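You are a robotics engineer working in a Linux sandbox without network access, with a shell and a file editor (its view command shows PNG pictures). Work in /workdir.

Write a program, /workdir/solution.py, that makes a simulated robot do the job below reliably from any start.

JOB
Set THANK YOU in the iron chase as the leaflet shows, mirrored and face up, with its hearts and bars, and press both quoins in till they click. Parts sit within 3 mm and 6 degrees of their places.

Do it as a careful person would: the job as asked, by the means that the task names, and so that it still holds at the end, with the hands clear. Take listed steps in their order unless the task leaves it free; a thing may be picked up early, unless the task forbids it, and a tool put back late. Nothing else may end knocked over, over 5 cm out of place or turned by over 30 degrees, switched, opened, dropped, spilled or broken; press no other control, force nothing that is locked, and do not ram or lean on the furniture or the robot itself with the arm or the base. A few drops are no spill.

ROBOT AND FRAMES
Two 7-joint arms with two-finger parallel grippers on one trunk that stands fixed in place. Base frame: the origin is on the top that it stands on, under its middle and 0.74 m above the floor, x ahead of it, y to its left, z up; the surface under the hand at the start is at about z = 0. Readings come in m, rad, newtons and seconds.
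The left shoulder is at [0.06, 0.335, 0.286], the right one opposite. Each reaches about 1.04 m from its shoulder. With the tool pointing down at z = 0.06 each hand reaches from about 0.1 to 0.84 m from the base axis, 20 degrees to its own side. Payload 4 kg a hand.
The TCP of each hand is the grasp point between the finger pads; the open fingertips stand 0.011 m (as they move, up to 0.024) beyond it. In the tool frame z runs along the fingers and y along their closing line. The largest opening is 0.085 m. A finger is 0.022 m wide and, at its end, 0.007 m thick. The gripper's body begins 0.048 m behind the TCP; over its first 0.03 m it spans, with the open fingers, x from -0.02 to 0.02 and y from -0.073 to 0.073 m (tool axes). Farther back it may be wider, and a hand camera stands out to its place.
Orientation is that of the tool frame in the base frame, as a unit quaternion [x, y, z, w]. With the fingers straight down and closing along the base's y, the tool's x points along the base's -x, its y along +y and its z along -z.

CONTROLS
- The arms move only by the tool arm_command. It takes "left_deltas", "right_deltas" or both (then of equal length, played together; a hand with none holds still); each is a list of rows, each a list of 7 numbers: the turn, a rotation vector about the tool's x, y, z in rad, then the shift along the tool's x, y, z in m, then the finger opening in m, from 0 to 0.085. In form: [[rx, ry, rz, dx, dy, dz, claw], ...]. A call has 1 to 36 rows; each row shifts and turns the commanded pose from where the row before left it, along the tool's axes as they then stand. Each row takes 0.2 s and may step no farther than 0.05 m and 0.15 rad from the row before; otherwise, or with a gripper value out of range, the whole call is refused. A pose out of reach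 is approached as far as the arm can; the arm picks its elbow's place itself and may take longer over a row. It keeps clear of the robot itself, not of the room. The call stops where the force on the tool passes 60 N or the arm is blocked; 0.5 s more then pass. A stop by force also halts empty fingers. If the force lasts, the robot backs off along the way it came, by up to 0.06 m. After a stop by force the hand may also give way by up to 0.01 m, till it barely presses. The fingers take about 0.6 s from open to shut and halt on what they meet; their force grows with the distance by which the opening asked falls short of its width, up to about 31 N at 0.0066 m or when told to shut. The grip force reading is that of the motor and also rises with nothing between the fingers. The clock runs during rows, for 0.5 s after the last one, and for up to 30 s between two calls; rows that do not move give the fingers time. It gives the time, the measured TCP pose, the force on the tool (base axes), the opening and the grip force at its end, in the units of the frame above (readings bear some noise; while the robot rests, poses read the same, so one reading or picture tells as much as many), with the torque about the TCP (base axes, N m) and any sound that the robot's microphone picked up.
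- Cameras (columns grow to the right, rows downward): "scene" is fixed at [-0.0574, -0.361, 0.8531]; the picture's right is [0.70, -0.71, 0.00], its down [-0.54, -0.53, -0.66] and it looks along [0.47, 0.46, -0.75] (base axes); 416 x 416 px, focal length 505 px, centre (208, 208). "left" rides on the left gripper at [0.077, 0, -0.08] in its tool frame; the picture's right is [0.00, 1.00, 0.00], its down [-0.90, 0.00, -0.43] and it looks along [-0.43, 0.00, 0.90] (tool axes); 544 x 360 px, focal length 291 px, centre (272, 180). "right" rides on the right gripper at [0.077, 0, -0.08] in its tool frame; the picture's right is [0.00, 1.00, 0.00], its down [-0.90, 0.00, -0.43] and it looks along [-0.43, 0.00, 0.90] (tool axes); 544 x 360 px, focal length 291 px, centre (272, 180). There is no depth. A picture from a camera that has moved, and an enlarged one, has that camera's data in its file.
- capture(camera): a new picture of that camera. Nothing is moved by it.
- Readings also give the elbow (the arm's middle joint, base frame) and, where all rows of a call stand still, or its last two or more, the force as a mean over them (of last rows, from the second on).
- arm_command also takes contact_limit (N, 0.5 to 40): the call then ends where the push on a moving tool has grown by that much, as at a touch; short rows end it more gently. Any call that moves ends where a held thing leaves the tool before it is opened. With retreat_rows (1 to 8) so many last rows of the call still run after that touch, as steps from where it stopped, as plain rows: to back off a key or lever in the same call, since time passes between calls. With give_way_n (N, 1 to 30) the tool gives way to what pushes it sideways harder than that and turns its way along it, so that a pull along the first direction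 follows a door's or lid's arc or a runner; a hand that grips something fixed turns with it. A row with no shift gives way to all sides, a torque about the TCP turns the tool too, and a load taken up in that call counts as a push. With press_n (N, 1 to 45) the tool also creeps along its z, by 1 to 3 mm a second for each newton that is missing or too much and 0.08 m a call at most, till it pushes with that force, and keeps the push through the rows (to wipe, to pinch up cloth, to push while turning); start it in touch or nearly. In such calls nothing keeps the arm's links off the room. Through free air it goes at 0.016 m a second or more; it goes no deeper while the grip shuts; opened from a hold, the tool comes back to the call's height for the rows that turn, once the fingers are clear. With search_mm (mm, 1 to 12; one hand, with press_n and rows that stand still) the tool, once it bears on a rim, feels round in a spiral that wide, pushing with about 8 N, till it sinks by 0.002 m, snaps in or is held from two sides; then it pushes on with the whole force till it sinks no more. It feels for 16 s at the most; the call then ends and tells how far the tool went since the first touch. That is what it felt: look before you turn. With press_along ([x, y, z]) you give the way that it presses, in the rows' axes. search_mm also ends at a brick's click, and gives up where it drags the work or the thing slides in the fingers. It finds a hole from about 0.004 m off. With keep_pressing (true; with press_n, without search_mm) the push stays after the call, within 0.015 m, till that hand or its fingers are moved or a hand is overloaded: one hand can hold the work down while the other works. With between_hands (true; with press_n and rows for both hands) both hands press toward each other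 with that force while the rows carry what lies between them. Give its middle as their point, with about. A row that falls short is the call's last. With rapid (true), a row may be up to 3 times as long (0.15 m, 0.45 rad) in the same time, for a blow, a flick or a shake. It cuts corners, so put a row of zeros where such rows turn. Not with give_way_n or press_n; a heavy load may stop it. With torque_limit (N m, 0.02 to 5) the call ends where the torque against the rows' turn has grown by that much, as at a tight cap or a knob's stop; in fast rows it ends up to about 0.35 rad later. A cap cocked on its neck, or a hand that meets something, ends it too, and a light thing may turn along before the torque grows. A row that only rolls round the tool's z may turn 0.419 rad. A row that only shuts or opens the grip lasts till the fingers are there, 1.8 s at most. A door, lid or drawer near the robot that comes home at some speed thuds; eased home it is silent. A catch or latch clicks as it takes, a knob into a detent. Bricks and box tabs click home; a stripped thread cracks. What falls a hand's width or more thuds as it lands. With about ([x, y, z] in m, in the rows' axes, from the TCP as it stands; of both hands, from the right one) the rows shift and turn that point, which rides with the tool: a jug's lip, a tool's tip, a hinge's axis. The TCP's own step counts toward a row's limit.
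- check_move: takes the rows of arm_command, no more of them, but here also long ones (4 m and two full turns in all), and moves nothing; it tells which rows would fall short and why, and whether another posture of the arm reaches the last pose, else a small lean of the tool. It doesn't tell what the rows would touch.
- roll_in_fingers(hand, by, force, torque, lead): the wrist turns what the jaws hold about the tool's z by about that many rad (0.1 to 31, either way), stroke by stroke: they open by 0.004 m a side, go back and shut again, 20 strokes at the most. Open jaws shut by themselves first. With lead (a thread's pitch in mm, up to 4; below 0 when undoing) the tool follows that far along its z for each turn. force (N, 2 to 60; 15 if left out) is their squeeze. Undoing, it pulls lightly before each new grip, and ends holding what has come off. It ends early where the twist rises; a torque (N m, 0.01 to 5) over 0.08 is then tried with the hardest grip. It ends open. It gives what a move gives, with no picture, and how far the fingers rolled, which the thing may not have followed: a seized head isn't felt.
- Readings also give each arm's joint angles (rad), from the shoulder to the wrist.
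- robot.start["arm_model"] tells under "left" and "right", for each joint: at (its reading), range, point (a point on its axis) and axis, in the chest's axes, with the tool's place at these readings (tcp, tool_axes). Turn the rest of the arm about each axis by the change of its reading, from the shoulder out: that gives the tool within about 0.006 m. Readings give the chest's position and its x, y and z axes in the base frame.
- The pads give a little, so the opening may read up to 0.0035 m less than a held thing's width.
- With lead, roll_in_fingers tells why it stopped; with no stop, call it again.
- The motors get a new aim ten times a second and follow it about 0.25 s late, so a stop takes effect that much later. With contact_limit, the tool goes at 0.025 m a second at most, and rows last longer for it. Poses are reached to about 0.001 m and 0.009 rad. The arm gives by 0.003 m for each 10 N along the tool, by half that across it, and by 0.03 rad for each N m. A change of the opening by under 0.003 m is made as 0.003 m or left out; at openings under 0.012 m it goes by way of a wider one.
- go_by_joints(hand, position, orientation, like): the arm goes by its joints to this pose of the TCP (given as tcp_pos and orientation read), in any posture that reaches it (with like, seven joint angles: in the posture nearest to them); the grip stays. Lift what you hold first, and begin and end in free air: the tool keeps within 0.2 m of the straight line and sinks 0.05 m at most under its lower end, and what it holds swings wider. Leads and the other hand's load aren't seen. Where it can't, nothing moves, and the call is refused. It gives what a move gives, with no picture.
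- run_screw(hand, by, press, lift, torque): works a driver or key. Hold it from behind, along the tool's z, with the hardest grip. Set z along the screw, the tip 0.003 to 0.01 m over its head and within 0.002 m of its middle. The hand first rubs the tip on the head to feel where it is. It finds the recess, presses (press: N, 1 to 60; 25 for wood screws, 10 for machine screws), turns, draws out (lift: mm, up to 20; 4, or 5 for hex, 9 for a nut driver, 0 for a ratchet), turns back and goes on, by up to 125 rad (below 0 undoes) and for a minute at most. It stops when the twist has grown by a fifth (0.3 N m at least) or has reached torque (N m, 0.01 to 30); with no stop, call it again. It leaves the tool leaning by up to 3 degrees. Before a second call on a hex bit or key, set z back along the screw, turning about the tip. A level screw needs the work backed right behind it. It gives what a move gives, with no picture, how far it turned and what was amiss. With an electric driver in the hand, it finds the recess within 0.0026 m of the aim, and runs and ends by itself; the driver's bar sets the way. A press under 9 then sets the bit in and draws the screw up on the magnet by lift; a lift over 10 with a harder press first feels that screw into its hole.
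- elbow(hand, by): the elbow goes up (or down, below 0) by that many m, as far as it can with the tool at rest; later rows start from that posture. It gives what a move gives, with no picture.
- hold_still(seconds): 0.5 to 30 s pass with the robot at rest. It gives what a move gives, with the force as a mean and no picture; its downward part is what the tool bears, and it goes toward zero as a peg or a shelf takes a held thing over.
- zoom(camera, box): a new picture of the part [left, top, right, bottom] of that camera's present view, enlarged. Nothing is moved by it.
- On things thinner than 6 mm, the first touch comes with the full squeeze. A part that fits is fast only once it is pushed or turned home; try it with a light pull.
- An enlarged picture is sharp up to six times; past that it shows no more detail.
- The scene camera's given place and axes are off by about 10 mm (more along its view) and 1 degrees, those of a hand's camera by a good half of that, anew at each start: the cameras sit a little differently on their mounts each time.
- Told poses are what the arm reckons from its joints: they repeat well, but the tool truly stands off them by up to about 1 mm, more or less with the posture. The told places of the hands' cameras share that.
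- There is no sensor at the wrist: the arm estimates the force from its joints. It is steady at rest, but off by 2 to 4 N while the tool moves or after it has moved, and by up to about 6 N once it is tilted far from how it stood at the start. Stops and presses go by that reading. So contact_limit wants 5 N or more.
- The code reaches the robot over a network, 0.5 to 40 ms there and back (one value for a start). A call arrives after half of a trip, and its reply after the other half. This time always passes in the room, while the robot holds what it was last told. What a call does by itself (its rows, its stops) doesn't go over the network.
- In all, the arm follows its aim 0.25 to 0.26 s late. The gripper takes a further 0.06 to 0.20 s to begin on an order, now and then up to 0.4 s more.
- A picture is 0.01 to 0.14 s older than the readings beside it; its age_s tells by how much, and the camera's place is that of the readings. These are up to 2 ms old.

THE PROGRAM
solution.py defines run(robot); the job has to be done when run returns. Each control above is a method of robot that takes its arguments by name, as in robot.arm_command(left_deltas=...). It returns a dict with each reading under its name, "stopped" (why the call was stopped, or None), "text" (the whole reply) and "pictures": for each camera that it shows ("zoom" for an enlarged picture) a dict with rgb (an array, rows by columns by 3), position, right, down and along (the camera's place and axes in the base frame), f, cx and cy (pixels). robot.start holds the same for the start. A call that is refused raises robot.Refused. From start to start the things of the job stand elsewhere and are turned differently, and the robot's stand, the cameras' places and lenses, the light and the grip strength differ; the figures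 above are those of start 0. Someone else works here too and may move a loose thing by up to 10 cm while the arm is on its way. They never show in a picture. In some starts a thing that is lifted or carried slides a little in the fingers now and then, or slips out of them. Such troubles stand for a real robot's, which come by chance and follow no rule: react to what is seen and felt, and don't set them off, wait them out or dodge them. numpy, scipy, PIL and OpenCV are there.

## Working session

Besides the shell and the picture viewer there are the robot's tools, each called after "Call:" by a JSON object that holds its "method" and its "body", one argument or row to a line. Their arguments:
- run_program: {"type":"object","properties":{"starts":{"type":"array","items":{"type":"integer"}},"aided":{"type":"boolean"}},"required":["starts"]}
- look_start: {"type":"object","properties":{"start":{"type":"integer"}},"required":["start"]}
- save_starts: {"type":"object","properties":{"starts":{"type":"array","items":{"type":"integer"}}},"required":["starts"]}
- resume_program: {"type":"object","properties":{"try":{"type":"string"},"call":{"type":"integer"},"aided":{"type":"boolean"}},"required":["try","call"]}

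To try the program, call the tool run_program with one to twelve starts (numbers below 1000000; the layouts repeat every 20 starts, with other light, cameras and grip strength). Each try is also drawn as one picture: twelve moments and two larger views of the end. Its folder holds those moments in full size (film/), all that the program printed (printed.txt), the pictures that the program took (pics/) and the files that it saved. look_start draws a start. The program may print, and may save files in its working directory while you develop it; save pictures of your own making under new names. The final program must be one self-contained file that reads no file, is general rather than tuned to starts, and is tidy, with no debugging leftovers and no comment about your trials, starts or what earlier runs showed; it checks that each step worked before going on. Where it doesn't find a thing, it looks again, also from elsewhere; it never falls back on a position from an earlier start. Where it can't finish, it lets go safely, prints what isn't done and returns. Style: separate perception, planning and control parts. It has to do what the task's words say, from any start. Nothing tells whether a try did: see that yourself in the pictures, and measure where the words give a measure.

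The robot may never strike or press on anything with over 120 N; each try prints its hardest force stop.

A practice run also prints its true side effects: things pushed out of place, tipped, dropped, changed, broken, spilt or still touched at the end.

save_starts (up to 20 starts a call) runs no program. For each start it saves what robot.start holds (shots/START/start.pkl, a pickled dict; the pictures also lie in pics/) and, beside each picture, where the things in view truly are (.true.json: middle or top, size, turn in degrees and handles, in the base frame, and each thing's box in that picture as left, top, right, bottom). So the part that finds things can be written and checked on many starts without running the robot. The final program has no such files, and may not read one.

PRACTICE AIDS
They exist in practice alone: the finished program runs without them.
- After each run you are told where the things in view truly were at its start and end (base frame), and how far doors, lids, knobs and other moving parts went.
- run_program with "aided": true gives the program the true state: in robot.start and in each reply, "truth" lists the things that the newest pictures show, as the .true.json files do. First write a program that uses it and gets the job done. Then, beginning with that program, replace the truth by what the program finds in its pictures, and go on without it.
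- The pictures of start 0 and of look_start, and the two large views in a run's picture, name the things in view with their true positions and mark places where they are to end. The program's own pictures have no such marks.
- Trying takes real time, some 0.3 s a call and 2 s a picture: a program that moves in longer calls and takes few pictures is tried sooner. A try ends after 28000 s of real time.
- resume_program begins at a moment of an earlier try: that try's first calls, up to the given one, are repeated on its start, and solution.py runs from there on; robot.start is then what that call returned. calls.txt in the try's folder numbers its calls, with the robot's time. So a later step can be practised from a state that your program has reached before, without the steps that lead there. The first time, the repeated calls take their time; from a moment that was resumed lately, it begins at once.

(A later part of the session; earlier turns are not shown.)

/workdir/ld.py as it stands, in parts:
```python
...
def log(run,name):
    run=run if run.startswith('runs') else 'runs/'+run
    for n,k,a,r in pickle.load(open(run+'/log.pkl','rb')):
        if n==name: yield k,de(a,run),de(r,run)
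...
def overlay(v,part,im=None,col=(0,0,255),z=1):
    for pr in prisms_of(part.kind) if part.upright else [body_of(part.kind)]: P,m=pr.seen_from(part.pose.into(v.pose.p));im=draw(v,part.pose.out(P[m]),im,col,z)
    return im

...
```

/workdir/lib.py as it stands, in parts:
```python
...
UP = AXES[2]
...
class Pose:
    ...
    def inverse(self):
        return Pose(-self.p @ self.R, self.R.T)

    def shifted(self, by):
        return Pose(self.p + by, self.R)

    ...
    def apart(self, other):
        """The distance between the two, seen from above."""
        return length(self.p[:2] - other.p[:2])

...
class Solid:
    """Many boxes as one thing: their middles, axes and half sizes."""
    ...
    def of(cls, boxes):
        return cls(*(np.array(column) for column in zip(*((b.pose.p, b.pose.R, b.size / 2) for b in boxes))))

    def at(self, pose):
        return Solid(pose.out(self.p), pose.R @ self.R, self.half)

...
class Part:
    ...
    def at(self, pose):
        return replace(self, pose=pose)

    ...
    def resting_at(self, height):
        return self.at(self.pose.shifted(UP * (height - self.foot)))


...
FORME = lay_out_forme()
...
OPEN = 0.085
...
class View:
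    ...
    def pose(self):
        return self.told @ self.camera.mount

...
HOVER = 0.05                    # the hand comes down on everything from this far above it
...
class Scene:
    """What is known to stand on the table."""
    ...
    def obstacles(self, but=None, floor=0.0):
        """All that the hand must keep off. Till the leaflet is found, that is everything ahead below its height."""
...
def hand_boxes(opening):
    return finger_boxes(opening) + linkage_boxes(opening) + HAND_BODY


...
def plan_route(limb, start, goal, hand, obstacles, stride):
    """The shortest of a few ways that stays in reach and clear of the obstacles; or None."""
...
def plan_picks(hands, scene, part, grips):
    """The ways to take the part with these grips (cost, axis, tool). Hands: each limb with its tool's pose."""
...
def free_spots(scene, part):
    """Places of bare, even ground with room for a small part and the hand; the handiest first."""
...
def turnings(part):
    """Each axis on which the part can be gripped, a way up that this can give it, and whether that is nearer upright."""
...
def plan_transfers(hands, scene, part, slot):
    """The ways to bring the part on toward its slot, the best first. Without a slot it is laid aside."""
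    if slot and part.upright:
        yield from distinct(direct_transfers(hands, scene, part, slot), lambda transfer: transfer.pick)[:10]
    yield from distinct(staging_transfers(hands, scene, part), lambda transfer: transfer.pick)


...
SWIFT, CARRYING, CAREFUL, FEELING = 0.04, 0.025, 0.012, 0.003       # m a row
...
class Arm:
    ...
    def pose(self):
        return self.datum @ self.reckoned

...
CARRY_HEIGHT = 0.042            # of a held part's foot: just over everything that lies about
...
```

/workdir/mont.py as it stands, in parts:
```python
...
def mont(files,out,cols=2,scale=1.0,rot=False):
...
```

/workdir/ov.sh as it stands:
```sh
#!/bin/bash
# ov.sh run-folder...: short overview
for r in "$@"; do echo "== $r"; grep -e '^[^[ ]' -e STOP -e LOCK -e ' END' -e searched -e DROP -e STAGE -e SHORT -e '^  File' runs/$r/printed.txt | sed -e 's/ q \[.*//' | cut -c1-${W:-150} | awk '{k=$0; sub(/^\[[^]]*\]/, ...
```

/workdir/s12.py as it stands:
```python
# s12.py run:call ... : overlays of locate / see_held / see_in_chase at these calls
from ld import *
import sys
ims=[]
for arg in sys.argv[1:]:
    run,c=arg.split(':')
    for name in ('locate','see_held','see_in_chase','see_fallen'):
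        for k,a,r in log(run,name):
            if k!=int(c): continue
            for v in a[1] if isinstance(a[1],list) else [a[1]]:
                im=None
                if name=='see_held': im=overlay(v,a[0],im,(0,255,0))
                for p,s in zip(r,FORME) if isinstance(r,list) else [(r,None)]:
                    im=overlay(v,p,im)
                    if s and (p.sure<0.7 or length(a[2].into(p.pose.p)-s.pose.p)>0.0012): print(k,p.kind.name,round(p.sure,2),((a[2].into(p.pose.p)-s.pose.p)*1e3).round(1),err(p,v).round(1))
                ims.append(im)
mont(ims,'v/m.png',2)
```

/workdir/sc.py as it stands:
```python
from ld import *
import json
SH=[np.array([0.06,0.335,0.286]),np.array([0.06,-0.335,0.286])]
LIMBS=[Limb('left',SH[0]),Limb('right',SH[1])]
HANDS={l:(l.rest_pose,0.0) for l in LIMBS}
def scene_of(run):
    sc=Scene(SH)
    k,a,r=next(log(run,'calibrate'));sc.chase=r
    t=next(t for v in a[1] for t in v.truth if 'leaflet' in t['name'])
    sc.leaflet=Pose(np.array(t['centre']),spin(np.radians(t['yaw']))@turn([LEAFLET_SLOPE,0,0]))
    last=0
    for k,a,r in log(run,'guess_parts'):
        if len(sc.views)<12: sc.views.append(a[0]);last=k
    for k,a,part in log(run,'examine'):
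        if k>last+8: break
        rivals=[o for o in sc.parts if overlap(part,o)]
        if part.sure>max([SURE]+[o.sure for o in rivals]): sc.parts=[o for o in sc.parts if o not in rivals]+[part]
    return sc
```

Call:
{"method": "run_program", "body": {
  "starts": [11,12,13],
  "aided": true
}}

```text
start 11: the program ran to its end; ended at 1852 s after 1279 calls; force stops 1, the hardest at 60 N; side effects: none; picture: runs/028_start11/film.png
truly, at the start (base frame, m): letter k block middle [0.447, 0.093, 0.017], turned 29.0 degrees; letter n block middle [0.204, 0.079, 0.012], turned -109.0 degrees; letter a block middle [0.131, -0.018, 0.012], turned -5.0 degrees; letter h block middle [0.203, 0.33, 0.012], turned -108.0 degrees; letter t block middle [0.504, 0.32, 0.012], turned -27.0 degrees; heart block middle [0.088, 0.073, 0.012], turned 23.0 degrees; letter u block middle [0.233, -0.075, 0.012], turned 43.0 degrees; letter o block middle [0.335, 0.099, 0.017], turned -171.0 degrees; letter y block middle [0.313, 0.037, 0.017], turned -120.0 degrees; heart block middle [0.269, 0.144, 0.017], turned -20.0 degrees; long bar middle [0.159, -0.237, 0.008], turned 149.0 degrees; long bar middle [0.247, -0.341, 0.013], turned -83.0 degrees; side bar middle [0.514, -0.412, 0.008], turned -69.0 degrees; short steel quoin middle [0.136, -0.456, 0.01], turned -17.0 degrees; long brass quoin middle [0.221, -0.16, 0.01], turned 155.0 degrees; type forme leaflet middle [0.599, -0.111, 0.133], turned -89.0 degrees
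truly, at the end (base frame, m): letter k block middle [0.385, -0.071, 0.02], turned -90.0 degrees; letter n block middle [0.385, -0.091, 0.02], turned -90.0 degrees; letter a block middle [0.385, -0.112, 0.02], turned -90.0 degrees; letter h block middle [0.385, -0.134, 0.02], turned -90.0 degrees; letter t block middle [0.385, -0.153, 0.02], turned -90.0 degrees; heart block middle [0.348, -0.07, 0.02], turned -90.0 degrees; letter u block middle [0.348, -0.089, 0.02], turned -90.0 degrees; letter o block middle [0.348, -0.111, 0.02], turned 90.0 degrees; letter y block middle [0.347, -0.133, 0.02], turned -90.0 degrees; heart block middle [0.347, -0.153, 0.02], turned -90.0 degrees; long bar middle [0.329, -0.111, 0.016], turned -90.0 degrees; long bar middle [0.366, -0.111, 0.016], turned 90.0 degrees; side bar middle [0.36, -0.168, 0.016], turned -180.0 degrees; short steel quoin middle [0.36, -0.187, 0.018], turned 90.0 degrees; long brass quoin middle [0.31, -0.112, 0.018], turned -90.0 degrees; axle nut middle [0.338, 0.441, 0.012], turned -90.0 degrees
                                                                                                                                                                                                                                                                                                                                                                                                                                                                                                                                                                                                                                                                                                                                                                                                                                                                                                                                                                                                                                                                                                                                                                                                                                                                                                                                                                        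                                                                                                                                                                                                                                                                                                                                                                                                                                                                                                                                                                                                                                                                                                                                                                                                                                                                                                                                                                                                                                                                                                                                                                                                                          .

start 12: the program ran to its end; ended at 1796 s after 1184 calls; force stops 0; side effects: none; picture: runs/028_start12/film.png
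truly, at the start (base frame, m): letter k block middle [0.432, 0.453, 0.012], turned 139.0 degrees; letter n block middle [0.25, 0.045, 0.012], turned -107.0 degrees; letter a block middle [0.204, 0.033, 0.012], turned -97.0 degrees; letter h block middle [0.302, 0.201, 0.017], turned -50.0 degrees; letter t block middle [0.107, 0.099, 0.012], turned -129.0 degrees; heart block middle [0.467, 0.375, 0.012], turned 121.0 degrees; letter u block middle [0.439, -0.137, 0.012], turned 34.0 degrees; letter o block middle [0.559, 0.204, 0.012], turned -2.0 degrees; letter y block middle [0.403, 0.092, 0.012], turned 73.0 degrees; heart block middle [0.365, 0.344, 0.017], turned 144.0 degrees; long bar middle [0.333, -0.494, 0.008], turned -129.0 degrees; long bar middle [0.165, -0.181, 0.008], turned -106.0 degrees; side bar middle [0.328, -0.295, 0.013], turned -78.0 degrees; short steel quoin middle [0.341, -0.386, 0.015], turned -45.0 degrees; long brass quoin middle [0.201, -0.054, 0.01], turned -9.0 degrees; type forme leaflet middle [0.574, -0.066, 0.133], turned -90.0 degrees
truly, at the end (base frame, m): letter k block middle [0.385, 0.029, 0.02], turned -90.0 degrees; letter n block middle [0.385, 0.009, 0.02], turned -90.0 degrees; letter a block middle [0.385, -0.012, 0.02], turned -90.0 degrees; letter h block middle [0.385, -0.034, 0.02], turned -90.0 degrees; letter t block middle [0.385, -0.053, 0.02], turned -90.0 degrees; heart block middle [0.348, -0.054, 0.02], turned -91.0 degrees; letter u block middle [0.348, 0.009, 0.02], turned -91.0 degrees; letter o block middle [0.348, -0.012, 0.02], turned 89.0 degrees; letter y block middle [0.348, -0.034, 0.02], turned -91.0 degrees; heart block middle [0.348, 0.034, 0.028], turned -90.0 degrees; long bar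 middle [0.366, -0.011, 0.016], turned -90.0 degrees; long bar middle [0.328, -0.011, 0.016], turned 90.0 degrees; side bar middle [0.328, -0.295, 0.013], turned -78.0 degrees; short steel quoin middle [0.341, -0.386, 0.015], turned -45.0 degrees; long brass quoin middle [0.201, -0.054, 0.01], turned -9.0 degrees; letter r block middle [0.336, 0.268, 0.017], turned -94.0 degrees
                                                                                                                                                                                                                                                                                                                                                                                                                                                                                                                                                                                                                                                                                                                                                                                                                                                                                                                                                                                                                                                                                                                                                                                                                                                                                                                                                                                                                                                                                                                                                                                                                                                                                                                                                                                                                                                                                                                                                                                                                                                                                                  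                                                                                                                                                                                                                                                                                                                                                                                                                                                                                                .

start 13: the program ran to its end; ended at 1889 s after 1281 calls; force stops 0; side effects: none; picture: runs/028_start13/film.png
truly, at the start (base frame, m): letter k block middle [0.286, 0.27, 0.012], turned -128.0 degrees; letter n block middle [0.123, -0.116, 0.012], turned 17.0 degrees; letter a block middle [0.514, -0.166, 0.012], turned -12.0 degrees; letter h block middle [0.201, 0.159, 0.012], turned 94.0 degrees; letter t block middle [0.667, 0.127, 0.012], turned 177.0 degrees; heart block middle [0.188, 0.0, 0.012], turned 159.0 degrees; letter u block middle [0.581, 0.256, 0.012], turned -90.0 degrees; letter o block middle [0.419, 0.044, 0.017], turned 57.0 degrees; letter y block middle [0.235, -0.199, 0.012], turned 95.0 degrees; heart block middle [0.514, 0.286, 0.012], turned -58.0 degrees; long bar middle [0.41, -0.61, 0.008], turned -168.0 degrees; long bar middle [0.45, -0.493, 0.013], turned -20.0 degrees; side bar middle [0.142, -0.218, 0.008], turned -89.0 degrees; short steel quoin middle [0.257, -0.584, 0.01], turned 6.0 degrees; long brass quoin middle [0.385, -0.372, 0.015], turned 34.0 degrees; cross screw middle [0.448, 0.391, 0.014], turned -90.0 degrees
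truly, at the end (base frame, m): letter k block middle [0.435, -0.12, 0.02], turned -90.0 degrees; letter n block middle [0.435, -0.141, 0.02], turned 90.0 degrees; letter a block middle [0.435, -0.162, 0.02], turned -90.0 degrees; letter h block middle [0.435, -0.183, 0.02], turned -90.0 degrees; letter t block middle [0.435, -0.203, 0.02], turned -90.0 degrees; heart block middle [0.398, -0.12, 0.02], turned -90.0 degrees; letter u block middle [0.398, -0.139, 0.02], turned -90.0 degrees; letter o block middle [0.398, -0.161, 0.02], turned 90.0 degrees; letter y block middle [0.398, -0.183, 0.02], turned -90.0 degrees; heart block middle [0.398, -0.203, 0.02], turned -90.0 degrees; long bar middle [0.417, -0.161, 0.016], turned -90.0 degrees; long bar middle [0.379, -0.161, 0.016], turned 90.0 degrees; side bar middle [0.41, -0.218, 0.016], turned 0.0 degrees; short steel quoin middle [0.41, -0.237, 0.018], turned 90.0 degrees; long brass quoin middle [0.36, -0.162, 0.018], turned 90.0 degrees; handle block middle [0.448, 0.524, 0.036], turned -90.0 degrees
                                                                                                                                                                                                                                                                                                                                                                                                                                                                                                                                                                                                                                                                                                                                                                                                                                                                                                                                                                                                                                                                                                                                                                                                                                                                                                                                                                          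                                                                                                                                                                                                                                                                                                                                                                                                                                                                                                                                                                                                                                                                                                                                                                                                                                                                                                                                                                                                                                                                                                                                                                                                                        .
```

```bash
cd /workdir; ./ov.sh 028_start11 028_start12 028_start13
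```

```text
== 028_start11
[131 137s] DROP K [373. -75.  19.] 1
fill K: dropped
[137 141s] searched K K 0.91 [372. -76.  19.]
[200 226s] DROP A [235. -61.  38.] 0.43
fill A: dropped
[218 251s] searched A A 1.04 [163.  44.  12.]
[219 251s]   plan left STAGE [ 360.  -330.    10.6] c2.5 lean 40
[225 271s]   plan left STAGE [ 360.  -330.    10.6] c2.3 lean 40
[352 455s] DROP long bar [ 299. -161.   26.] 0.69
fill long bar: dropped
[359 468s] searched long bar long bar 0.93 [ 257. -164.   10.]
fill long bar: the grip missed
fill long bar: no way to take it
[391 517s] searched long bar long bar 0.91 [ 256. -164.    6.]
fill long bar: no way to take it
[408 538s] searched long bar long bar 0.92 [ 255. -164.    6.]
fill long bar: no way to take it
[425 560s] searched long bar long bar 0.92 [ 255. -164.    6.]
[427 569s]   plan left STAGE [ 120. -210.    6.] c17.9 lean 1
[433 576s]   plan left STAGE [ 120. -210.    6.] c16.3 lean 1
[493 676s] DROP heart [301.  37.  36.] 0.49
fill heart: dropped
[511 700s] searched heart heart 1.00 [328. 137.  15.]
[512 700s]   plan left STAGE [390.   60.    9.2] c12.7 lean 0
[518 716s]   plan left STAGE [390.   60.    9.2] c12.6 lean 0
[580 810s] STOP stopped in row 7 (right hand): the held thing left the tool; the commanded pose is now the
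fill U: stopped in row 7 (right hand): the held thing left the tool; the commanded pose is now the measured one
[586 815s] searched U U 0.95 [256. -78.  13.]
[634 884s] DROP O [336. -22.  34.] 0.56
fill O: dropped
[653 909s] searched O O 1.03 [332. -15.  15.]
[654 909s]   plan right STAGE [180.  -30.   10.6] c1.1 lean 40
[721 1010s] DROP Y [324. -60.  34.] 0.55
fill Y: dropped
[739 1036s] searched Y Y 1.07 [311. -13.  16.]
[740 1036s]   plan right STAGE [ 330.  -330.    10.8] c12.4 lean 10
[746 1048s]   plan right STAGE [ 330.  -330.    10.8] c12.8 lean 10
[760 1069s]   plan right STAGE [180.   30.   10.6] c4.7 lean 50
[766 1078s]   plan right STAGE [180.   30.   10.6] c4.6 lean 50
[772 1092s] STOP stopped in row 8 (right hand): the held thing left the tool; the commanded pose is now the
fill Y: stopped in row 8 (right hand): the held thing left the tool; the commanded pose is now the measured one
[791 1114s] searched Y Y 0.91 [ 301. -252.   14.]
[792 1114s]   plan right STAGE [180.  -30.   10.6] c11.4 lean 10
[844 1197s]   plan left STAGE [180.  -30.   10.6] c2.3 lean 50
[850 1202s]   plan left STAGE [180.  -30.   10.6] c1.6 lean 50
[907 1288s] STOP stopped in row 2 (left hand): the force on the tool passed its limit at 60 N (the readings
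fill long bar: the grip missed
[915 1300s] searched long bar long bar 0.91 [ 119. -216.   10.]
fill long bar: the grip missed
[929 1322s]   plan left STAGE [180.   30.   50.6] c4.1 lean 40
[935 1331s]   plan left STAGE [180.   30.   50.6] c4.0 lean 40
[944 1350s] STOP stopped in row 5 (left hand): the held thing left the tool; the commanded pose is now the 
fill long bar: stopped in row 5 (left hand): the held thing left the tool; the commanded pose is now the measured one
[952 1370s] searched long bar long bar 0.96 [  89. -201.   10.]
fill long bar: it met something on its way down
[1029 1487s] DROP side bar [ 429. -290.   31.] 0.52
fill side bar: dropped
[1046 1508s] searched side bar side bar 0.98 [ 414. -304.   13.]
[1048 1519s]   plan left STAGE [ 180. -240.    6.] c15.7 lean 10
[1054 1526s]   plan left STAGE [ 180. -240.    6.] c14.1 lean 11
[1060 1536s]   plan left STAGE [ 180. -240.    6.] c14.0 lean 11
[1073 1558s]   plan left STAGE [ 180.  -240.     7.4] c2.1 lean 50
[1079 1569s]   plan left STAGE [ 180.  -240.     7.4] c2.0 lean 50
fill brass quoin: it is not where it was
[1144 1663s] searched brass quoin brass quoin 0.95 [ 254. -130.   12.]
[1159 1686s] DROP brass quoin [ 310. -112.   18.] 1
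fill brass quoin: dropped
[1164 1690s] searched brass quoin brass quoin 0.89 [ 310. -107.   18.]
[1200 1737s] DROP steel quoin [ 359. -186.   18.] 1
fill steel quoin: dropped
[1245 1806s] searched steel quoin steel quoin 0.91 [ 360. -186.   18.]
[1271 1842s] LOCK brass quoin True
[1275 1848s] LOCK steel quoin True
The forme is set and both quoins have clicked.
[1279 1852s] END cpu 296
== 028_start12
[131 141s] DROP K [409. 296.  40.] 0.37
fill K: dropped
[149 164s] searched K K 0.96 [370. 243.  19.]
[150 164s]   plan left STAGE [390.  180.   12.8] c12.6 lean 0
[156 184s]   plan left STAGE [390.  180.   12.8] c12.5 lean 0
[171 226s]   plan right STAGE [ 390.  -240.     9.8] c6.4 lean 50
[173 232s] SHORT time: 232.3 left_tcp_pos: [0.4293, 0.4294, 0.331] left_orientation: [0.708, -0.706, 0.002, -0.002] left_contact_force: [-1.4, -2.3, -
[177 234s]   plan right STAGE [ 390.  -240.     9.8] c4.9 lean 50
[191 265s]   plan right STAGE [180.  180.   10.6] c2.2 lean 50
[197 277s]   plan right STAGE [180.  180.   10.6] c2.0 lean 50
[263 377s] DROP N [372.   4.  19.] 1
fill N: dropped
[298 426s] searched N N 1.00 [373.   6.  19.]
[392 552s] DROP T [338. -38.  23.] 0.87
fill T: dropped
[398 556s] searched T T 0.97 [326. -51.  19.]
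[445 613s] DROP long bar [ 219. -138.   40.] 0.28
fill long bar: dropped
[463 634s] searched long bar long bar 1.08 [ 197. -122.    6.]
[464 634s]   plan right STAGE [180.  180.   50.6] c5.0 lean 40
[470 644s]   plan right STAGE [180.  180.   50.6] c4.9 lean 40
[529 734s] DROP heart [339.  74.  24.] 0.85
fill heart: dropped
[547 759s] searched heart heart 1.03 [335.  66.  22.]
[548 759s]   plan left STAGE [ 390.  -240.    10.6] c1.2 lean 30
[554 770s]   plan left STAGE [ 390.  -240.    10.6] c1.2 lean 20
[634 880s]   plan left STAGE [510.  270.   10.6] c10.6 lean 0
[648 908s] DROP O [510. 270.  11.] 1
fill O: dropped
[654 913s] searched O O 0.93 [509. 270.  13.]
[752 1047s]   plan left STAGE [330.  180.   50.6] c12.7 lean 20
[758 1057s]   plan left STAGE [330.  180.   50.6] c12.6 lean 20
[766 1073s] DROP long bar [210. 179.  84.] 0.21
fill long bar: dropped
[782 1089s] searched long bar long bar 0.98 [210. 177.  51.]
[783 1089s]   plan left STAGE [330.  180.   50.6] c12.1 lean 10
[789 1103s]   plan left STAGE [330.  180.   50.6] c11.9 lean 10
[802 1125s]   plan left STAGE [390.  180.   50.6] c11.2 lean 0
[808 1136s]   plan left STAGE [390.  180.   50.6] c11.1 lean 0
[821 1157s]   plan left STAGE [180.   60.    7.4] c2.1 lean 50
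[827 1169s]   plan left STAGE [180.   60.    7.4] c2.0 lean 50
[951 1341s] searched heart heart 0.94 [346.  33.  28.]
fill heart: no way to take it
[955 1350s] searched long bar long bar 0.80 [327. -11.  15.]
fill heart: no way to take it
[959 1354s] searched long bar long bar 0.81 [327. -12.  15.]
fill heart: no way to take it
[976 1380s] searched Y Y 0.66 [346. -35.  19.]
fill heart: no way to take it
[992 1413s] searched Y Y 0.67 [347. -34.  21.]
fill heart: no way to take it
[1009 1446s] searched Y Y 0.66 [347. -34.  21.]
fill heart: no way to take it
[1026 1482s] searched Y Y 0.82 [346. -34.  20.]
fill heart: no way to take it
[1042 1518s] searched Y Y 0.67 [347. -35.  21.]
fill heart: no way to take it
[1077 1581s] searched Y Y 0.75 [345. -35.  22.]
fill heart: no way to take it
[1110 1646s] searched Y Y 0.68 [346. -35.  19.]
fill heart: no way to take it
[1128 1678s] searched Y Y 0.79 [345. -35.  20.]
fill heart: no way to take it
[1145 1712s] searched Y Y 0.63 [346. -35.  19.]
fill heart: no way to take it
[1180 1780s] searched Y Y 0.78 [346. -35.  19.]
fill heart: no way to take it
Not done: the heart is not in the chase; the U is not in the chase; the O is not in the chase; the Y is not in the chase; the heart is not in the chas
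[1184 1796s] END cpu 422
== 028_start13
fill N: the left arm fell short
[318 440s] searched N N 0.91 [ 123. -114.   13.]
[368 513s] DROP A [ 425. -166.   19.] 1
fill A: dropped
[376 525s] searched A A 0.96 [ 425. -165.   19.]
[405 568s] DROP H [ 379. -116.   26.] 0.79
fill H: dropped
[422 594s] searched H H 0.88 [ 377. -135.   18.]
[423 594s]   plan right STAGE [240.   90.   10.6] c4.5 lean 50
fill T: the left arm fell short
[481 694s] STOP stopped in row 2 (left hand): the arm was blocked (hand on something outside); the command
fill T: stopped in row 2 (left hand): the arm was blocked (hand on something outside); the commanded pose is now the measured one
fill T: the left arm fell short
[496 722s] DROP T [ 425. -207.   19.] 1
fill T: dropped
[515 748s] searched T T 0.90 [ 423. -229.   17.]
[516 748s]   plan right STAGE [ 450. -420.    9.] c13.2 lean 1
[522 762s]   plan right STAGE [ 450. -420.    9.] c12.7 lean 1
[528 771s]   plan right STAGE [ 450. -420.    9.] c13.2 lean 1
[534 780s]   plan right STAGE [ 450. -420.    9.] c13.1 lean 1
[548 800s]   plan right STAGE [ 240.  -300.    10.6] c1.6 lean 50
[616 895s] DROP long bar [ 442. -425.   42.] 0.21
fill long bar: dropped
[634 919s] searched long bar long bar 0.99 [ 439. -426.   11.]
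[636 927s]   plan left STAGE [ 240.  -300.    50.6] c4.6 lean 40
[642 935s]   plan left STAGE [ 240.  -300.    50.6] c4.5 lean 40
[701 1024s] DROP heart [ 387. -124.   19.] 1
fill heart: dropped
[720 1046s] searched heart heart 0.85 [ 387. -122.   18.]
[750 1092s] DROP U [ 387. -143.   19.] 1
fill U: dropped
[775 1127s] searched U U 0.89 [ 388. -144.   19.]
[838 1213s] DROP Y [ 290. -194.   41.] 0.36
fill Y: dropped
[856 1238s] searched Y Y 1.09 [ 306. -216.   13.]
[857 1238s]   plan right STAGE [240.  -60.   12.7] c12.4 lean 10
[863 1255s]   plan right STAGE [240.  -60.   12.7] c12.3 lean 10
[877 1284s]   plan left STAGE [ 240.  -180.    10.6] c2.0 lean 50
[883 1291s]   plan left STAGE [ 240.  -180.    10.6] c1.2 lean 50
[964 1406s]   plan left STAGE [360.   -0.   50.6] c12.5 lean 0
[978 1434s] DROP long bar [360.  -0.  51.] 1
fill long bar: dropped
[995 1456s] searched long bar long bar 0.96 [360.   1.  56.]
[996 1456s]   plan left STAGE [ 240.  -150.     7.4] c3.3 lean 40
[1002 1470s]   plan left STAGE [240.   30.   50.6] c11.8 lean 0
[1007 1481s]   plan left STAGE [240.   30.   50.6] c11.7 lean 0
[1019 1505s]   plan left STAGE [ 240.  -120.     7.4] c1.8 lean 50
[1025 1517s]   plan left STAGE [ 240.  -120.     7.4] c1.7 lean 50
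[1087 1612s] DROP side bar [ 402. -224.   15.] 1
fill side bar: dropped
[1106 1636s] searched side bar side bar 0.64 [ 356. -254.   45.]
[1107 1636s]   plan right STAGE [ 240.  -210.     7.4] c2.2 lean 40
fill side bar: it is not where it was
[1117 1654s] searched side bar side bar 0.90 [ 402. -227.   15.]
[1148 1693s] DROP brass quoin [ 378. -312.   42.] 0.28
fill brass quoin: dropped
[1164 1714s] searched brass quoin brass quoin 0.84 [ 373. -330.   17.]
[1165 1714s]   plan right STAGE [240.  -90.   11.4] c13.1 lean 10
[1186 1762s]   plan left STAGE [ 240. -120.   10.] c2.1 lean 60
[1192 1768s]   plan left STAGE [ 240. -120.   10.] c1.4 lean 60
[1241 1843s] DROP steel quoin [ 374. -319.   26.] 0.76
fill steel quoin: dropped
[1247 1848s] searched steel quoin steel quoin 0.93 [ 374. -325.   12.]
[1273 1879s] LOCK brass quoin True
[1277 1885s] LOCK steel quoin True
The forme is set and both quoins have clicked.
[1281 1888s] END cpu 360
```

```bash
cd /workdir; sed -n '/^\[88[0-9] /,/^\[95[0-9] /p' runs/028_start11/printed.txt | cut -c1-210 | head -50; echo; sed -n '/^\[8[67][0-9] /,/^\[951 /p' runs/028_start12/printed.txt | cut -c1-170 | head -60
```

```text
[883 1258s]     feel 0.8 [ 0.4  0.4 -0.6] F [0.1 0.7 1.4]
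[885 1261s]     feel 1.8 [-0.7 -0.9  2. ] F [-2.   0.5  1.1]
[889 1267s]     feel 0.3 [0.1 0.2 0.2] F [-0.5  2.2 -0.2]
[891 1269s]     feel 2.1 [ 0.7 -1.7  2. ] F [1.2 0.  0.3]
[893 1272s]     push heart
[896 1273s]   chase 11 heart least 0.76 worst 0.8 err [-1.1  1.1 -0.3] -0.5 tilt 0
[897 1273s]   plan left final c1.7 lean 0 q [ 0.9  0.4  0.   1.7 -0.2  0.8  0.9]
[902 1281s]   locate long bar 0.78 [ 128. -209.   12.] err [7.1 1.5 6.4] 0.2 tilt 90
[903 1281s]   plan left final c1.6 lean 0 q [ 1.6  0.8  0.5  1.4 -0.4  1.  -1. ]
[906 1287s]     feel 0.6 [ 0.4 -0.3 -0.4] F [0.2 1.4 0.9]
[907 1288s] STOP stopped in row 2 (left hand): the force on the tool passed its limit at 60 N (the readings
fill long bar: the grip missed
[915 1300s] searched long bar long bar 0.91 [ 119. -216.   10.]
[917 1305s]   plan left final c2.4 lean 0 q [ 0.2  0.2  0.6  1.6 -0.1  1.4  2. ]
[921 1311s]   locate long bar 0.81 [ 119. -217.    7.] err [-1.9 -1.   1.4] -0.4 tilt 90
[922 1311s]   plan left final c1.7 lean 0 q [ 1.6  0.8  0.4  1.4 -0.3  1.  -1.1]
[925 1318s]     feel 0.8 [-0.5 -0.2 -0.5] F [-0.6  1.5  1.3]
fill long bar: the grip missed
[929 1322s]   plan left STAGE [180.   30.   50.6] c4.1 lean 40 q [ 1.6  0.8  0.3  1.4 -0.3  1.  -1.1]
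[934 1331s]   locate long bar 0.97 [ 119. -217.    7.] err [-0.7  0.1  0.5] 0.2 tilt 90
[935 1331s]   plan left STAGE [180.   30.   50.6] c4.0 lean 40 q [ 0.8  1.2 -0.8  1.2  0.1  1.2  1.9]
[938 1337s]     feel 0.7 [-0.1  0.7 -0.2] F [3.6 0.2 3.1]
[939 1339s]     took long bar 0.1
[941 1340s] CHECK (row 8: the arm would meet the other arm; short by 0.006 m and 0.087 r
[944 1350s] STOP stopped in row 5 (left hand): the held thing left the tool; the commanded pose is now the 
fill long bar: stopped in row 5 (left hand): the held thing left the tool; the commanded pose is now the measured one
[948 1362s]   guess_fallen []
[952 1370s] searched long bar long bar 0.96 [  89. -201.   10.]

[860 1223s]     feel 0.8 [ 0.4 -0.1 -0.7] F [ 0.2 -1.  -1.5]
[861 1224s]     feel 0.3 [-0.  -0.2 -0. ] F [-1.4 -1.3 -2.2]
[865 1232s]     feel 1.1 [-0.8  0.5 -0.5] F [ 0.5 -1.9 -0.5]
[867 1234s]     feel 19.2 [ -1.6 -19.2   0.4] F [-0.5 -3.3 -0.3]
[869 1236s]     push long bar
[872 1238s]   chase 12 long bar least 0.88 worst 18.7 
[874 1242s]     feel 0.6 [-0.6  0.1 -0.1] F [-0.3 -0.7  0.1]
[876 1245s]     feel 19.2 [ -1.  -19.2   0.2] F [-1.  -3.5 -1.6]
[878 1247s]     push long bar
[881 1248s]   chase 12 long bar least 0.88 worst 18.4 err [-1.7 -0.1 -0.6] -0.1 tilt 180
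[883 1253s]     feel 0.7 [0.1 0.7 0.1] F [-0.4 -0.8 -1.2]
[885 1255s]     feel 19.2 [ -0.6 -19.2   1. ] F [ 0.3 -4.9 -0.5]
[887 1257s]     push long bar
[890 1259s]   chase 12 long bar least 0.85 worst 18.3 err [-1.8  0.1 -0.6] -0.2 tilt 180
[892 1263s]     feel 0.6 [ 0.4 -0.   0.4] F [-0.7 -1.  -0.7]
[894 1266s]     feel 19.2 [  0.7 -19.2   1.5] F [-0.9 -5.  -0.7]
[896 1268s]     push long bar
[899 1269s]   chase 12 long bar least 0.86 worst 18.4 err [-1.8 -0.  -0.6] -0.1 tilt 180
[900 1269s]   plan left final c0.2 lean 0 q [ 0.9  0.7  0.3  1.3 -0.3  1.3  2.6]
[905 1277s]   locate long bar 0.86 [327. -30.  15.] err [-2.   0.5 -0.6] -0.1 tilt 180
[906 1277s]   plan left final c0.1 lean 0 q [ 1.4  0.7  0.7  1.7 -0.6  0.9  1.1]
[909 1283s]     feel 0.4 [ 0.3 -0.2 -0.1] F [ 0.  -1.  -0.8]
[910 1285s]     took long bar -0.1
[913 1287s]   held 0.61 moved [ 0.  -0.5  0. ] 0.0 err [-0.8 -0.2 -0.5] -0.1 tilt 180
[915 1291s]     feel 4.1 [ 0.  -0.3  4.1] F [-1.5 -1.3 -0.3]
[920 1298s]     feel 1.0 [ 0.4  0.5 -0.8] F [-0.1 -1.1 -1. ]
[921 1299s]     feel 0.6 [-0.3 -0.2 -0.4] F [-0.6 -1.6 -0.4]
[925 1307s]     feel 1.0 [-0.8  0.5 -0.2] F [ 0.1 -1.2 -1.4]
[926 1309s]     feel 1.0 [-0.1 -1.  -0. ] F [-0.4 -4.4 -1. ]
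[928 1312s]     push long bar
[931 1313s]   chase 12 long bar least 0.50 worst 17.5 err [-1.4 -0.5 -0.6] 0.4 tilt 180
[934 1318s]   chase 12 long bar least 0.50 worst 20.0 err [-1.4 -0.4 -0.6] 0.4 tilt 180
[938 1322s]   guess_fallen [('heart 1.00 [346.  28.  11.]', 0, 'err [ -2.2  -6.  -16.3] 170.0 tilt 50'), ('heart 1.00 [346.  25.  13.]', 90, 'err [ -0.6  -8.5 -15.3] -180
[951 1341s]   see_fallen [('heart 0.94 [346.  33.  28.]', 50, 'err [-2.1 -0.5  0.3] -2.0 tilt 50')]
```

```bash
cd /workdir; sed -n '/^\[82[7-9] /,/^\[860 /p' runs/028_start12/printed.txt | cut -c1-150; python3 s12.py 028_start12:872 028_start12:899 028_start12:931 028_start12:934
```

```text
[827 1169s]   plan left STAGE [180.   60.    7.4] c2.0 lean 50 q [ 1.6  1.6  1.8  1.6 -0.7  1.7 -1.4]
[830 1180s]     feel 0.6 [-0.1 -0.2 -0.6] F [-0.6 -2.6  0.4]
[831 1181s]     took long bar -0.1
[834 1187s]   held 0.88 moved [-1.  -0.1  0. ] 0.0 err [-0.1 -0.   0.9] -0.7 tilt 179
[836 1191s]     feel 4.9 [0.4 0.4 4.8] F [ 1.2 -0.6  1.3]
[840 1195s]   plan left final c0.5 lean 0 q [ 1.5  1.   0.9  1.5 -0.6  1.6  0.4]
[845 1201s]   locate long bar 0.96 [178.  61.   7.] 
[846 1201s]   plan left final c0.5 lean 0 q [ 1.8  0.7  1.1  2.2 -0.9  0.8  0.6]
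[849 1207s]     feel 0.2 [ 0.   0.  -0.2] F [-0.1 -3.6  0.1]
[850 1208s]     took long bar -0.1
[853 1212s]   held 0.64 moved [ 0.4 -0.5  0. ] 0.0 err [-0.9  0.4 -0.3] 0.2 tilt 180
[855 1216s]     feel 3.9 [-0.6 -1.1  3.7] F [-0.1 -1.7 -0.6]
[860 1223s]     feel 0.8 [ 0.4 -0.1 -0.7] F [ 0.2 -1.  -1.5]
872 long bar 0.92 [18.7  0.  -0. ] [99. 99. 99. 99.]
899 long bar 0.88 [18.4 -0.  -0. ] [-1.8 -0.  -0.6 -0.1]
931 long bar 0.61 [-0.1 -0.8 -0. ] [-2.2 -0.5 -0.6  0.5]
931 heart 0.5 [17.5  0.  -0. ] [-2.1  3.2 -0.3  0.8]
931 U 0.75 [ 2.  -0.1 -0. ] [-2.2 -0.6 -0.3  0.4]
931 O 0.95 [ 1.8 -0.2 -0. ] [-2.3 -0.7 -0.3  0.1]
931 Y 0.94 [ 1.9 -0.2 -0. ] [-2.3 -0.8 -0.3  0.2]
931 heart 0.9 [ 1.9 -0.2 -0. ] [-2.2 -0.8 -0.3  0.2]
934 long bar 0.73 [-0.2  2.8 -0. ] [ 1.4 -0.5 -0.6 -0.8]
934 heart 0.5 [20.  0. -0.] [-2.1  0.7 -0.3  1. ]
934 U 0.5 [ 1.8 -0.  -0. ] [-2.1 -0.4 -0.3  1.5]
934 O 0.87 [ 1.7 -0.2 -0. ] [-2.3 -0.6 -0.3 -0.4]
934 Y 0.92 [ 1.8 -0.2 -0. ] [-2.2 -0.7 -0.3  0.3]
934 heart 0.95 [ 1.7 -0.2 -0. ] [-2.2 -0.6 -0.3  0.1]
```

View /workdir/v/m.png

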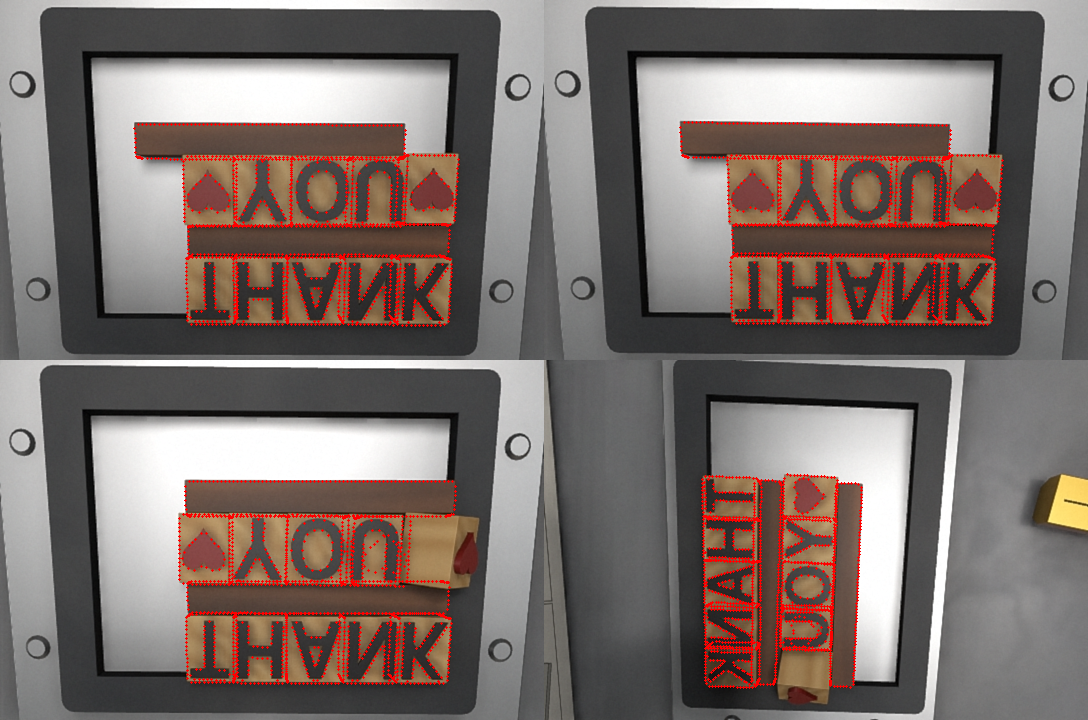

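```bash
cd /workdir; export OMP_NUM_THREADS=1; cat > s27.py <<'EOF'
from sc import *
import sys
def noway(run):
    for k,a,r in log(run,'noway'):
        part,si,chase,leaflet,parts,filled,bumps,views,poses,ai,w=a
        sc=Scene(SH);sc.chase,sc.leaflet,sc.parts,sc.bumps,sc.views=chase,leaflet,parts,bumps,views
        sc.filled={FORME[i]:p for i,p in filled};sc.parts=[p for p in parts if p.pose.apart(part.pose)>1e-6]+[part]
        yield k,sc,part,None if si is None else FORME[si],{l:(p,0.6*(i!=ai)) for i,(l,p) in enumerate(zip(LIMBS,poses))}
if __name__=='__main__':
  for k,sc,part,slot,H in islice(noway(sys.argv[1]),3):
    print(k,part.kind.name,part.pose.p*1e3,part.pose.R[2],part.foot,len(list(islice(free_spots(sc,part),8))),[(p.kind.name,(p.pose.p*1e3).round().tolist()) for p in sc.parts if p.pose.apart(part.pose)<0.08])
    for across,way,rolling in turnings(part):
        grips = list((rolling_grips if rolling else plain_grips)(part, across))
        print('  ',across,rolling,len(grips),len(list(plan_picks(H,sc,part,grips))))
    for plan in islice(plan_transfers(H,sc,part,slot),6):
        limb,tool=plan.pick.limb,plan.pick.tool
        held = part.at(tool.inverse() @ part.pose)
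        lifted, over = (part.at(pose).resting_at(CARRY_HEIGHT).pose @ held.pose.inverse() for pose in (part.pose, plan.target))
        loaded = Solid.of([*hand_boxes(round(plan.pick.width, 3)), held.box])
        print(limb.side,round(plan.cost,1),bool(plan_route(limb,H[limb][0],tool.shifted(UP*HOVER),Solid.of(hand_boxes(OPEN)),sc.obstacles(),SWIFT)),bool(plan_route(limb,lifted,over,loaded,sc.obstacles(part),SWIFT)))
EOF
python3 s27.py 028_start11; grep -v '  feel' runs/028_start13/printed.txt | sed -n '4,/^\[33[0-9] /p' | cut -c1-200 | tail -22;  sed -n '/^\[46[0-9] /,/^\[496 /p' runs/028_start13/printed.txt | cut -c1-220
```

```text
373 long bar [ 256.43 -162.95    6.  ] [0. 1. 0.] 1.734723475976807e-18 8 [('brass quoin', [219.0, -159.0, 12.0]), ('long bar', [256.0, -163.0, 6.0])]
   2 False 200 21
   2 True 52 0
   2 True 52 0
391 long bar [ 255.58 -163.71    5.97] [-0.    1.    0.01] -0.00030148796309991885 8 [('brass quoin', [217.0, -159.0, 13.0]), ('long bar', [256.0, -164.0, 6.0])]
   2 False 240 27
   2 True 52 0
   2 True 52 0
408 long bar [ 255.47 -163.9     5.87] [ 0.   -1.    0.04] -0.0005914357276490577 8 [('brass quoin', [217.0, -160.0, 12.0]), ('long bar', [255.0, -164.0, 6.0])]
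   2 False 260 34
   2 True 52 0
   2 True 52 0
[200 243s]   guess_fallen [('N 1.00 [650. 132.  13.]', 90, 'TRULY T err [-16.4   6.3   0.7] -17.0 tilt 0'), ('N 1.00 [226. 166.  13.]', 90, 'NOTHING THERE'), ('N 1.00 [655. 130.  11.]', 0, 'TRULY T er
[212 260s]   see_fallen [('N 0.29 [241. 165.  42.]', 125, 'NOTHING THERE')]
[224 276s]   see_fallen [('N 0.46 [447. 388.  17.]', 147, 'NOTHING THERE')]
[228 287s]   guess_fallen [('N 1.00 [453. 392.  11.]', 0, 'NOTHING THERE'), ('N 1.00 [453. 392.  11.]', 90, 'NOTHING THERE'), ('N 1.00 [586. 272.  11.]', 0, 'TRULY U err [ 5.2 15.7 -0.3] 155.0 tilt 0'
[240 302s]   see_fallen [('N 0.44 [581. 271.  26.]', 84, 'NOTHING THERE')]
[244 313s]   guess_fallen [('N 1.00 [570. 670.  13.]', 90, 'NOTHING THERE'), ('N 1.00 [693. 582.  11.]', 0, 'NOTHING THERE'), ('N 1.00 [693. 582.  11.]', 90, 'NOTHING THERE')]
fill N: the left arm fell short
fill N: the left arm fell short
[254 332s]   guess_fallen []
[260 344s]   guess_fallen [('N 1.00 [384. 393.  13.]', 90, 'NOTHING THERE'), ('N 1.00 [385. 393.  11.]', 0, 'NOTHING THERE'), ('N 1.00 [385. 393.  11.]', 90, 'NOTHING THERE')]
[272 359s]   see_fallen [('N 0.49 [387. 394.  17.]', 116, 'NOTHING THERE')]
[284 378s]   see_fallen [('N 0.49 [444. 394.  17.]', 133, 'NOTHING THERE')]
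[287 388s]   guess_fallen [('N 1.00 [403.  57.  13.]', 90, 'NOTHING THERE'), ('N 1.00 [406.  55.  11.]', 0, 'TRULY O err [-13.   10.8  -5.3] 88.0 tilt 0'), ('N 1.00 [406.  55.  11.]', 90, 'TRULY O err
[299 402s]   see_fallen [('N 0.34 [404.  57.  13.]', 82, 'TRULY O err [-14.2  11.9  -4. ] -0.0 tilt 0')]
[302 414s]   guess_fallen [('N 1.00 [187. 161.  13.]', 90, 'TRULY H err [-13.    2.    0.7] -4.0 tilt 0'), ('N 1.00 [175.  11.  11.]', 0, 'TRULY heart err [-12.7  11.   -0.3] -24.0 tilt 0'), ('N 1.00 
[314 434s]   see_fallen [('N 0.25 [173.  15.  16.]', 119, 'NOTHING THERE')]
[318 440s] searched N N 0.91 [ 123. -114.   13.]
[319 440s]   plan left final c1.4 lean 0 q [ 0.   0.3 -0.9  2.3 -0.2  0.4  0.9]
[324 449s]   locate N 0.87 [ 123. -115.   11.] err [-0.   1.2 -0.3] -0.4 tilt 0
[325 449s]   plan left final c1.4 lean 0 q [ 1.   0.7 -0.6  1.8  0.5  0.8  1. ]
[329 457s]     took N -0.2
[332 462s]   held 0.84 moved [-0.3 -1.1  0. ] 0.0 err [ 0.2  1.8 -0.5] -0.0 tilt 0
[463 670s]     feel 0.7 [ 0.7  0.3 -0.1] F [-0.2 -1.4  0.6]
[465 673s]     feel 2.2 [-2.   0.4  0.9] F [-0.9 -1.4 -0.9]
[469 679s]     feel 0.5 [-0.2  0.2 -0.4] F [0.3 0.4 0.4]
[470 681s]     feel 2.7 [ 0.4 -2.7 -0. ] F [-0.3 -3.5 -0.2]
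[472 683s]     push H
[475 684s]   chase 4 H least 0.94 worst 0.3 err [ 0.5  1.5 -0.3] -0.4 tilt 0
[477 687s]   plan left final c1.2 lean 0 q [-0.3  0.2  0.   1.6 -0.   1.4  1.8]
fill T: the left arm fell short
[480 692s]   plan left final c2.0 lean 0 q [ 0.3  0.9  0.2  1.2 -0.2  1.  -0.1]
[481 694s] STOP stopped in row 2 (left hand): the arm was blocked (hand on something outside); the command
fill T: stopped in row 2 (left hand): the arm was blocked (hand on something outside); the commanded pose is now the measured one
fill T: the left arm fell short
[484 699s]   plan right final c2.0 lean 20 q [-0.1  0.2  0.2  1.6 -0.   1.4  1.9]
[487 705s]   locate T 0.95 [668. 127.  11.] err [ 0.9 -0.2 -0.3] -0.2 tilt 0
[488 705s]   plan right final c1.4 lean 20 q [ 0.7  1.1 -0.2  0.8  0.5  1.1  2.1]
[491 710s]     feel 0.9 [-0.1  0.9 -0.2] F [-0.9  0.7  1.6]
[492 712s]     took T 0.2
[496 722s] DROP T [ 425. -207.   19.] 1
```

```bash
cd /workdir; export OMP_NUM_THREADS=1; sed -n '1,8p' runs/028_start13/printed.txt | cut -c1-330; sed -n '476,484p' runs/028_start13/calls.txt; ls runs/028_start13 runs/028_start13/film; cat > s28.py <<'EOF'
from ld import *
import sys
run=sys.argv[1]
V=[(k,a[0],r) for k,a,r in log(run,'guess_parts')][:12]
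ims=[]
for k,v,r in V:
    im=None
    for p in r: im=overlay(v,p,im)
    ims.append(im if im is not None else v.raw[...,::-1].copy())
mont(ims,'v/m.png',3)
EOF
python3 s28.py 028_start13
```

```text
[2 15s] unwind left
[4 18s] unwind right
[34 46s] calibrate 7 (array([ 398.5, -178.8,    8. ]), np.float64(-90.05)) [-3.3 -1.5  0.2]
[56 67s] calibrate 7 (array([ 397.8, -179.1,    8. ]), np.float64(-89.86)) [ 4.   4.4 14. ]
[116 121s] stock 17 A 0.96; E 0.85; H 0.90; K 0.85; O 0.95; R 0.97; S 0.91; T 0.96; U 0.82; Y 0.96; brass quoin 0.97; heart 0.94; heart 0.95; long bar 0.94; long bar 0.98; side bar 0.93; steel quoin 0.97
[118 126s]   plan right final c1.4 lean 0 q [ 0.3  0.2  0.7  1.6 -0.1  1.4  2. ]
[123 133s]   locate K 0.86 [288. 271.  11.] err [ 2.4  1.2 -0.3] 0.2 tilt 0
[124 133s]   plan right final c0.8 lean 0 q [ 1.4  1.   0.4  1.  -0.4  1.2 -0.1]
476 687.3 s arm_command
477 687.5 s check_move
478 688.6 s arm_command
479 691.7 s arm_command
480 692.5 s check_move
481 693.9 s arm_command
482 697.6 s arm_command
483 699.0 s arm_command
484 699.2 s check_move
runs/028_start13:
calls.txt
film
film.png
log.pkl
pics
printed.txt
solution.py

runs/028_start13/film:
00_0s.png
01_61s.png
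02_110s.png
03_176s.png
04_287s.png
05_454s.png
06_638s.png
07_830s.png
08_1030s.png
09_1267s.png
10_1560s.png
11_1889s.png
```

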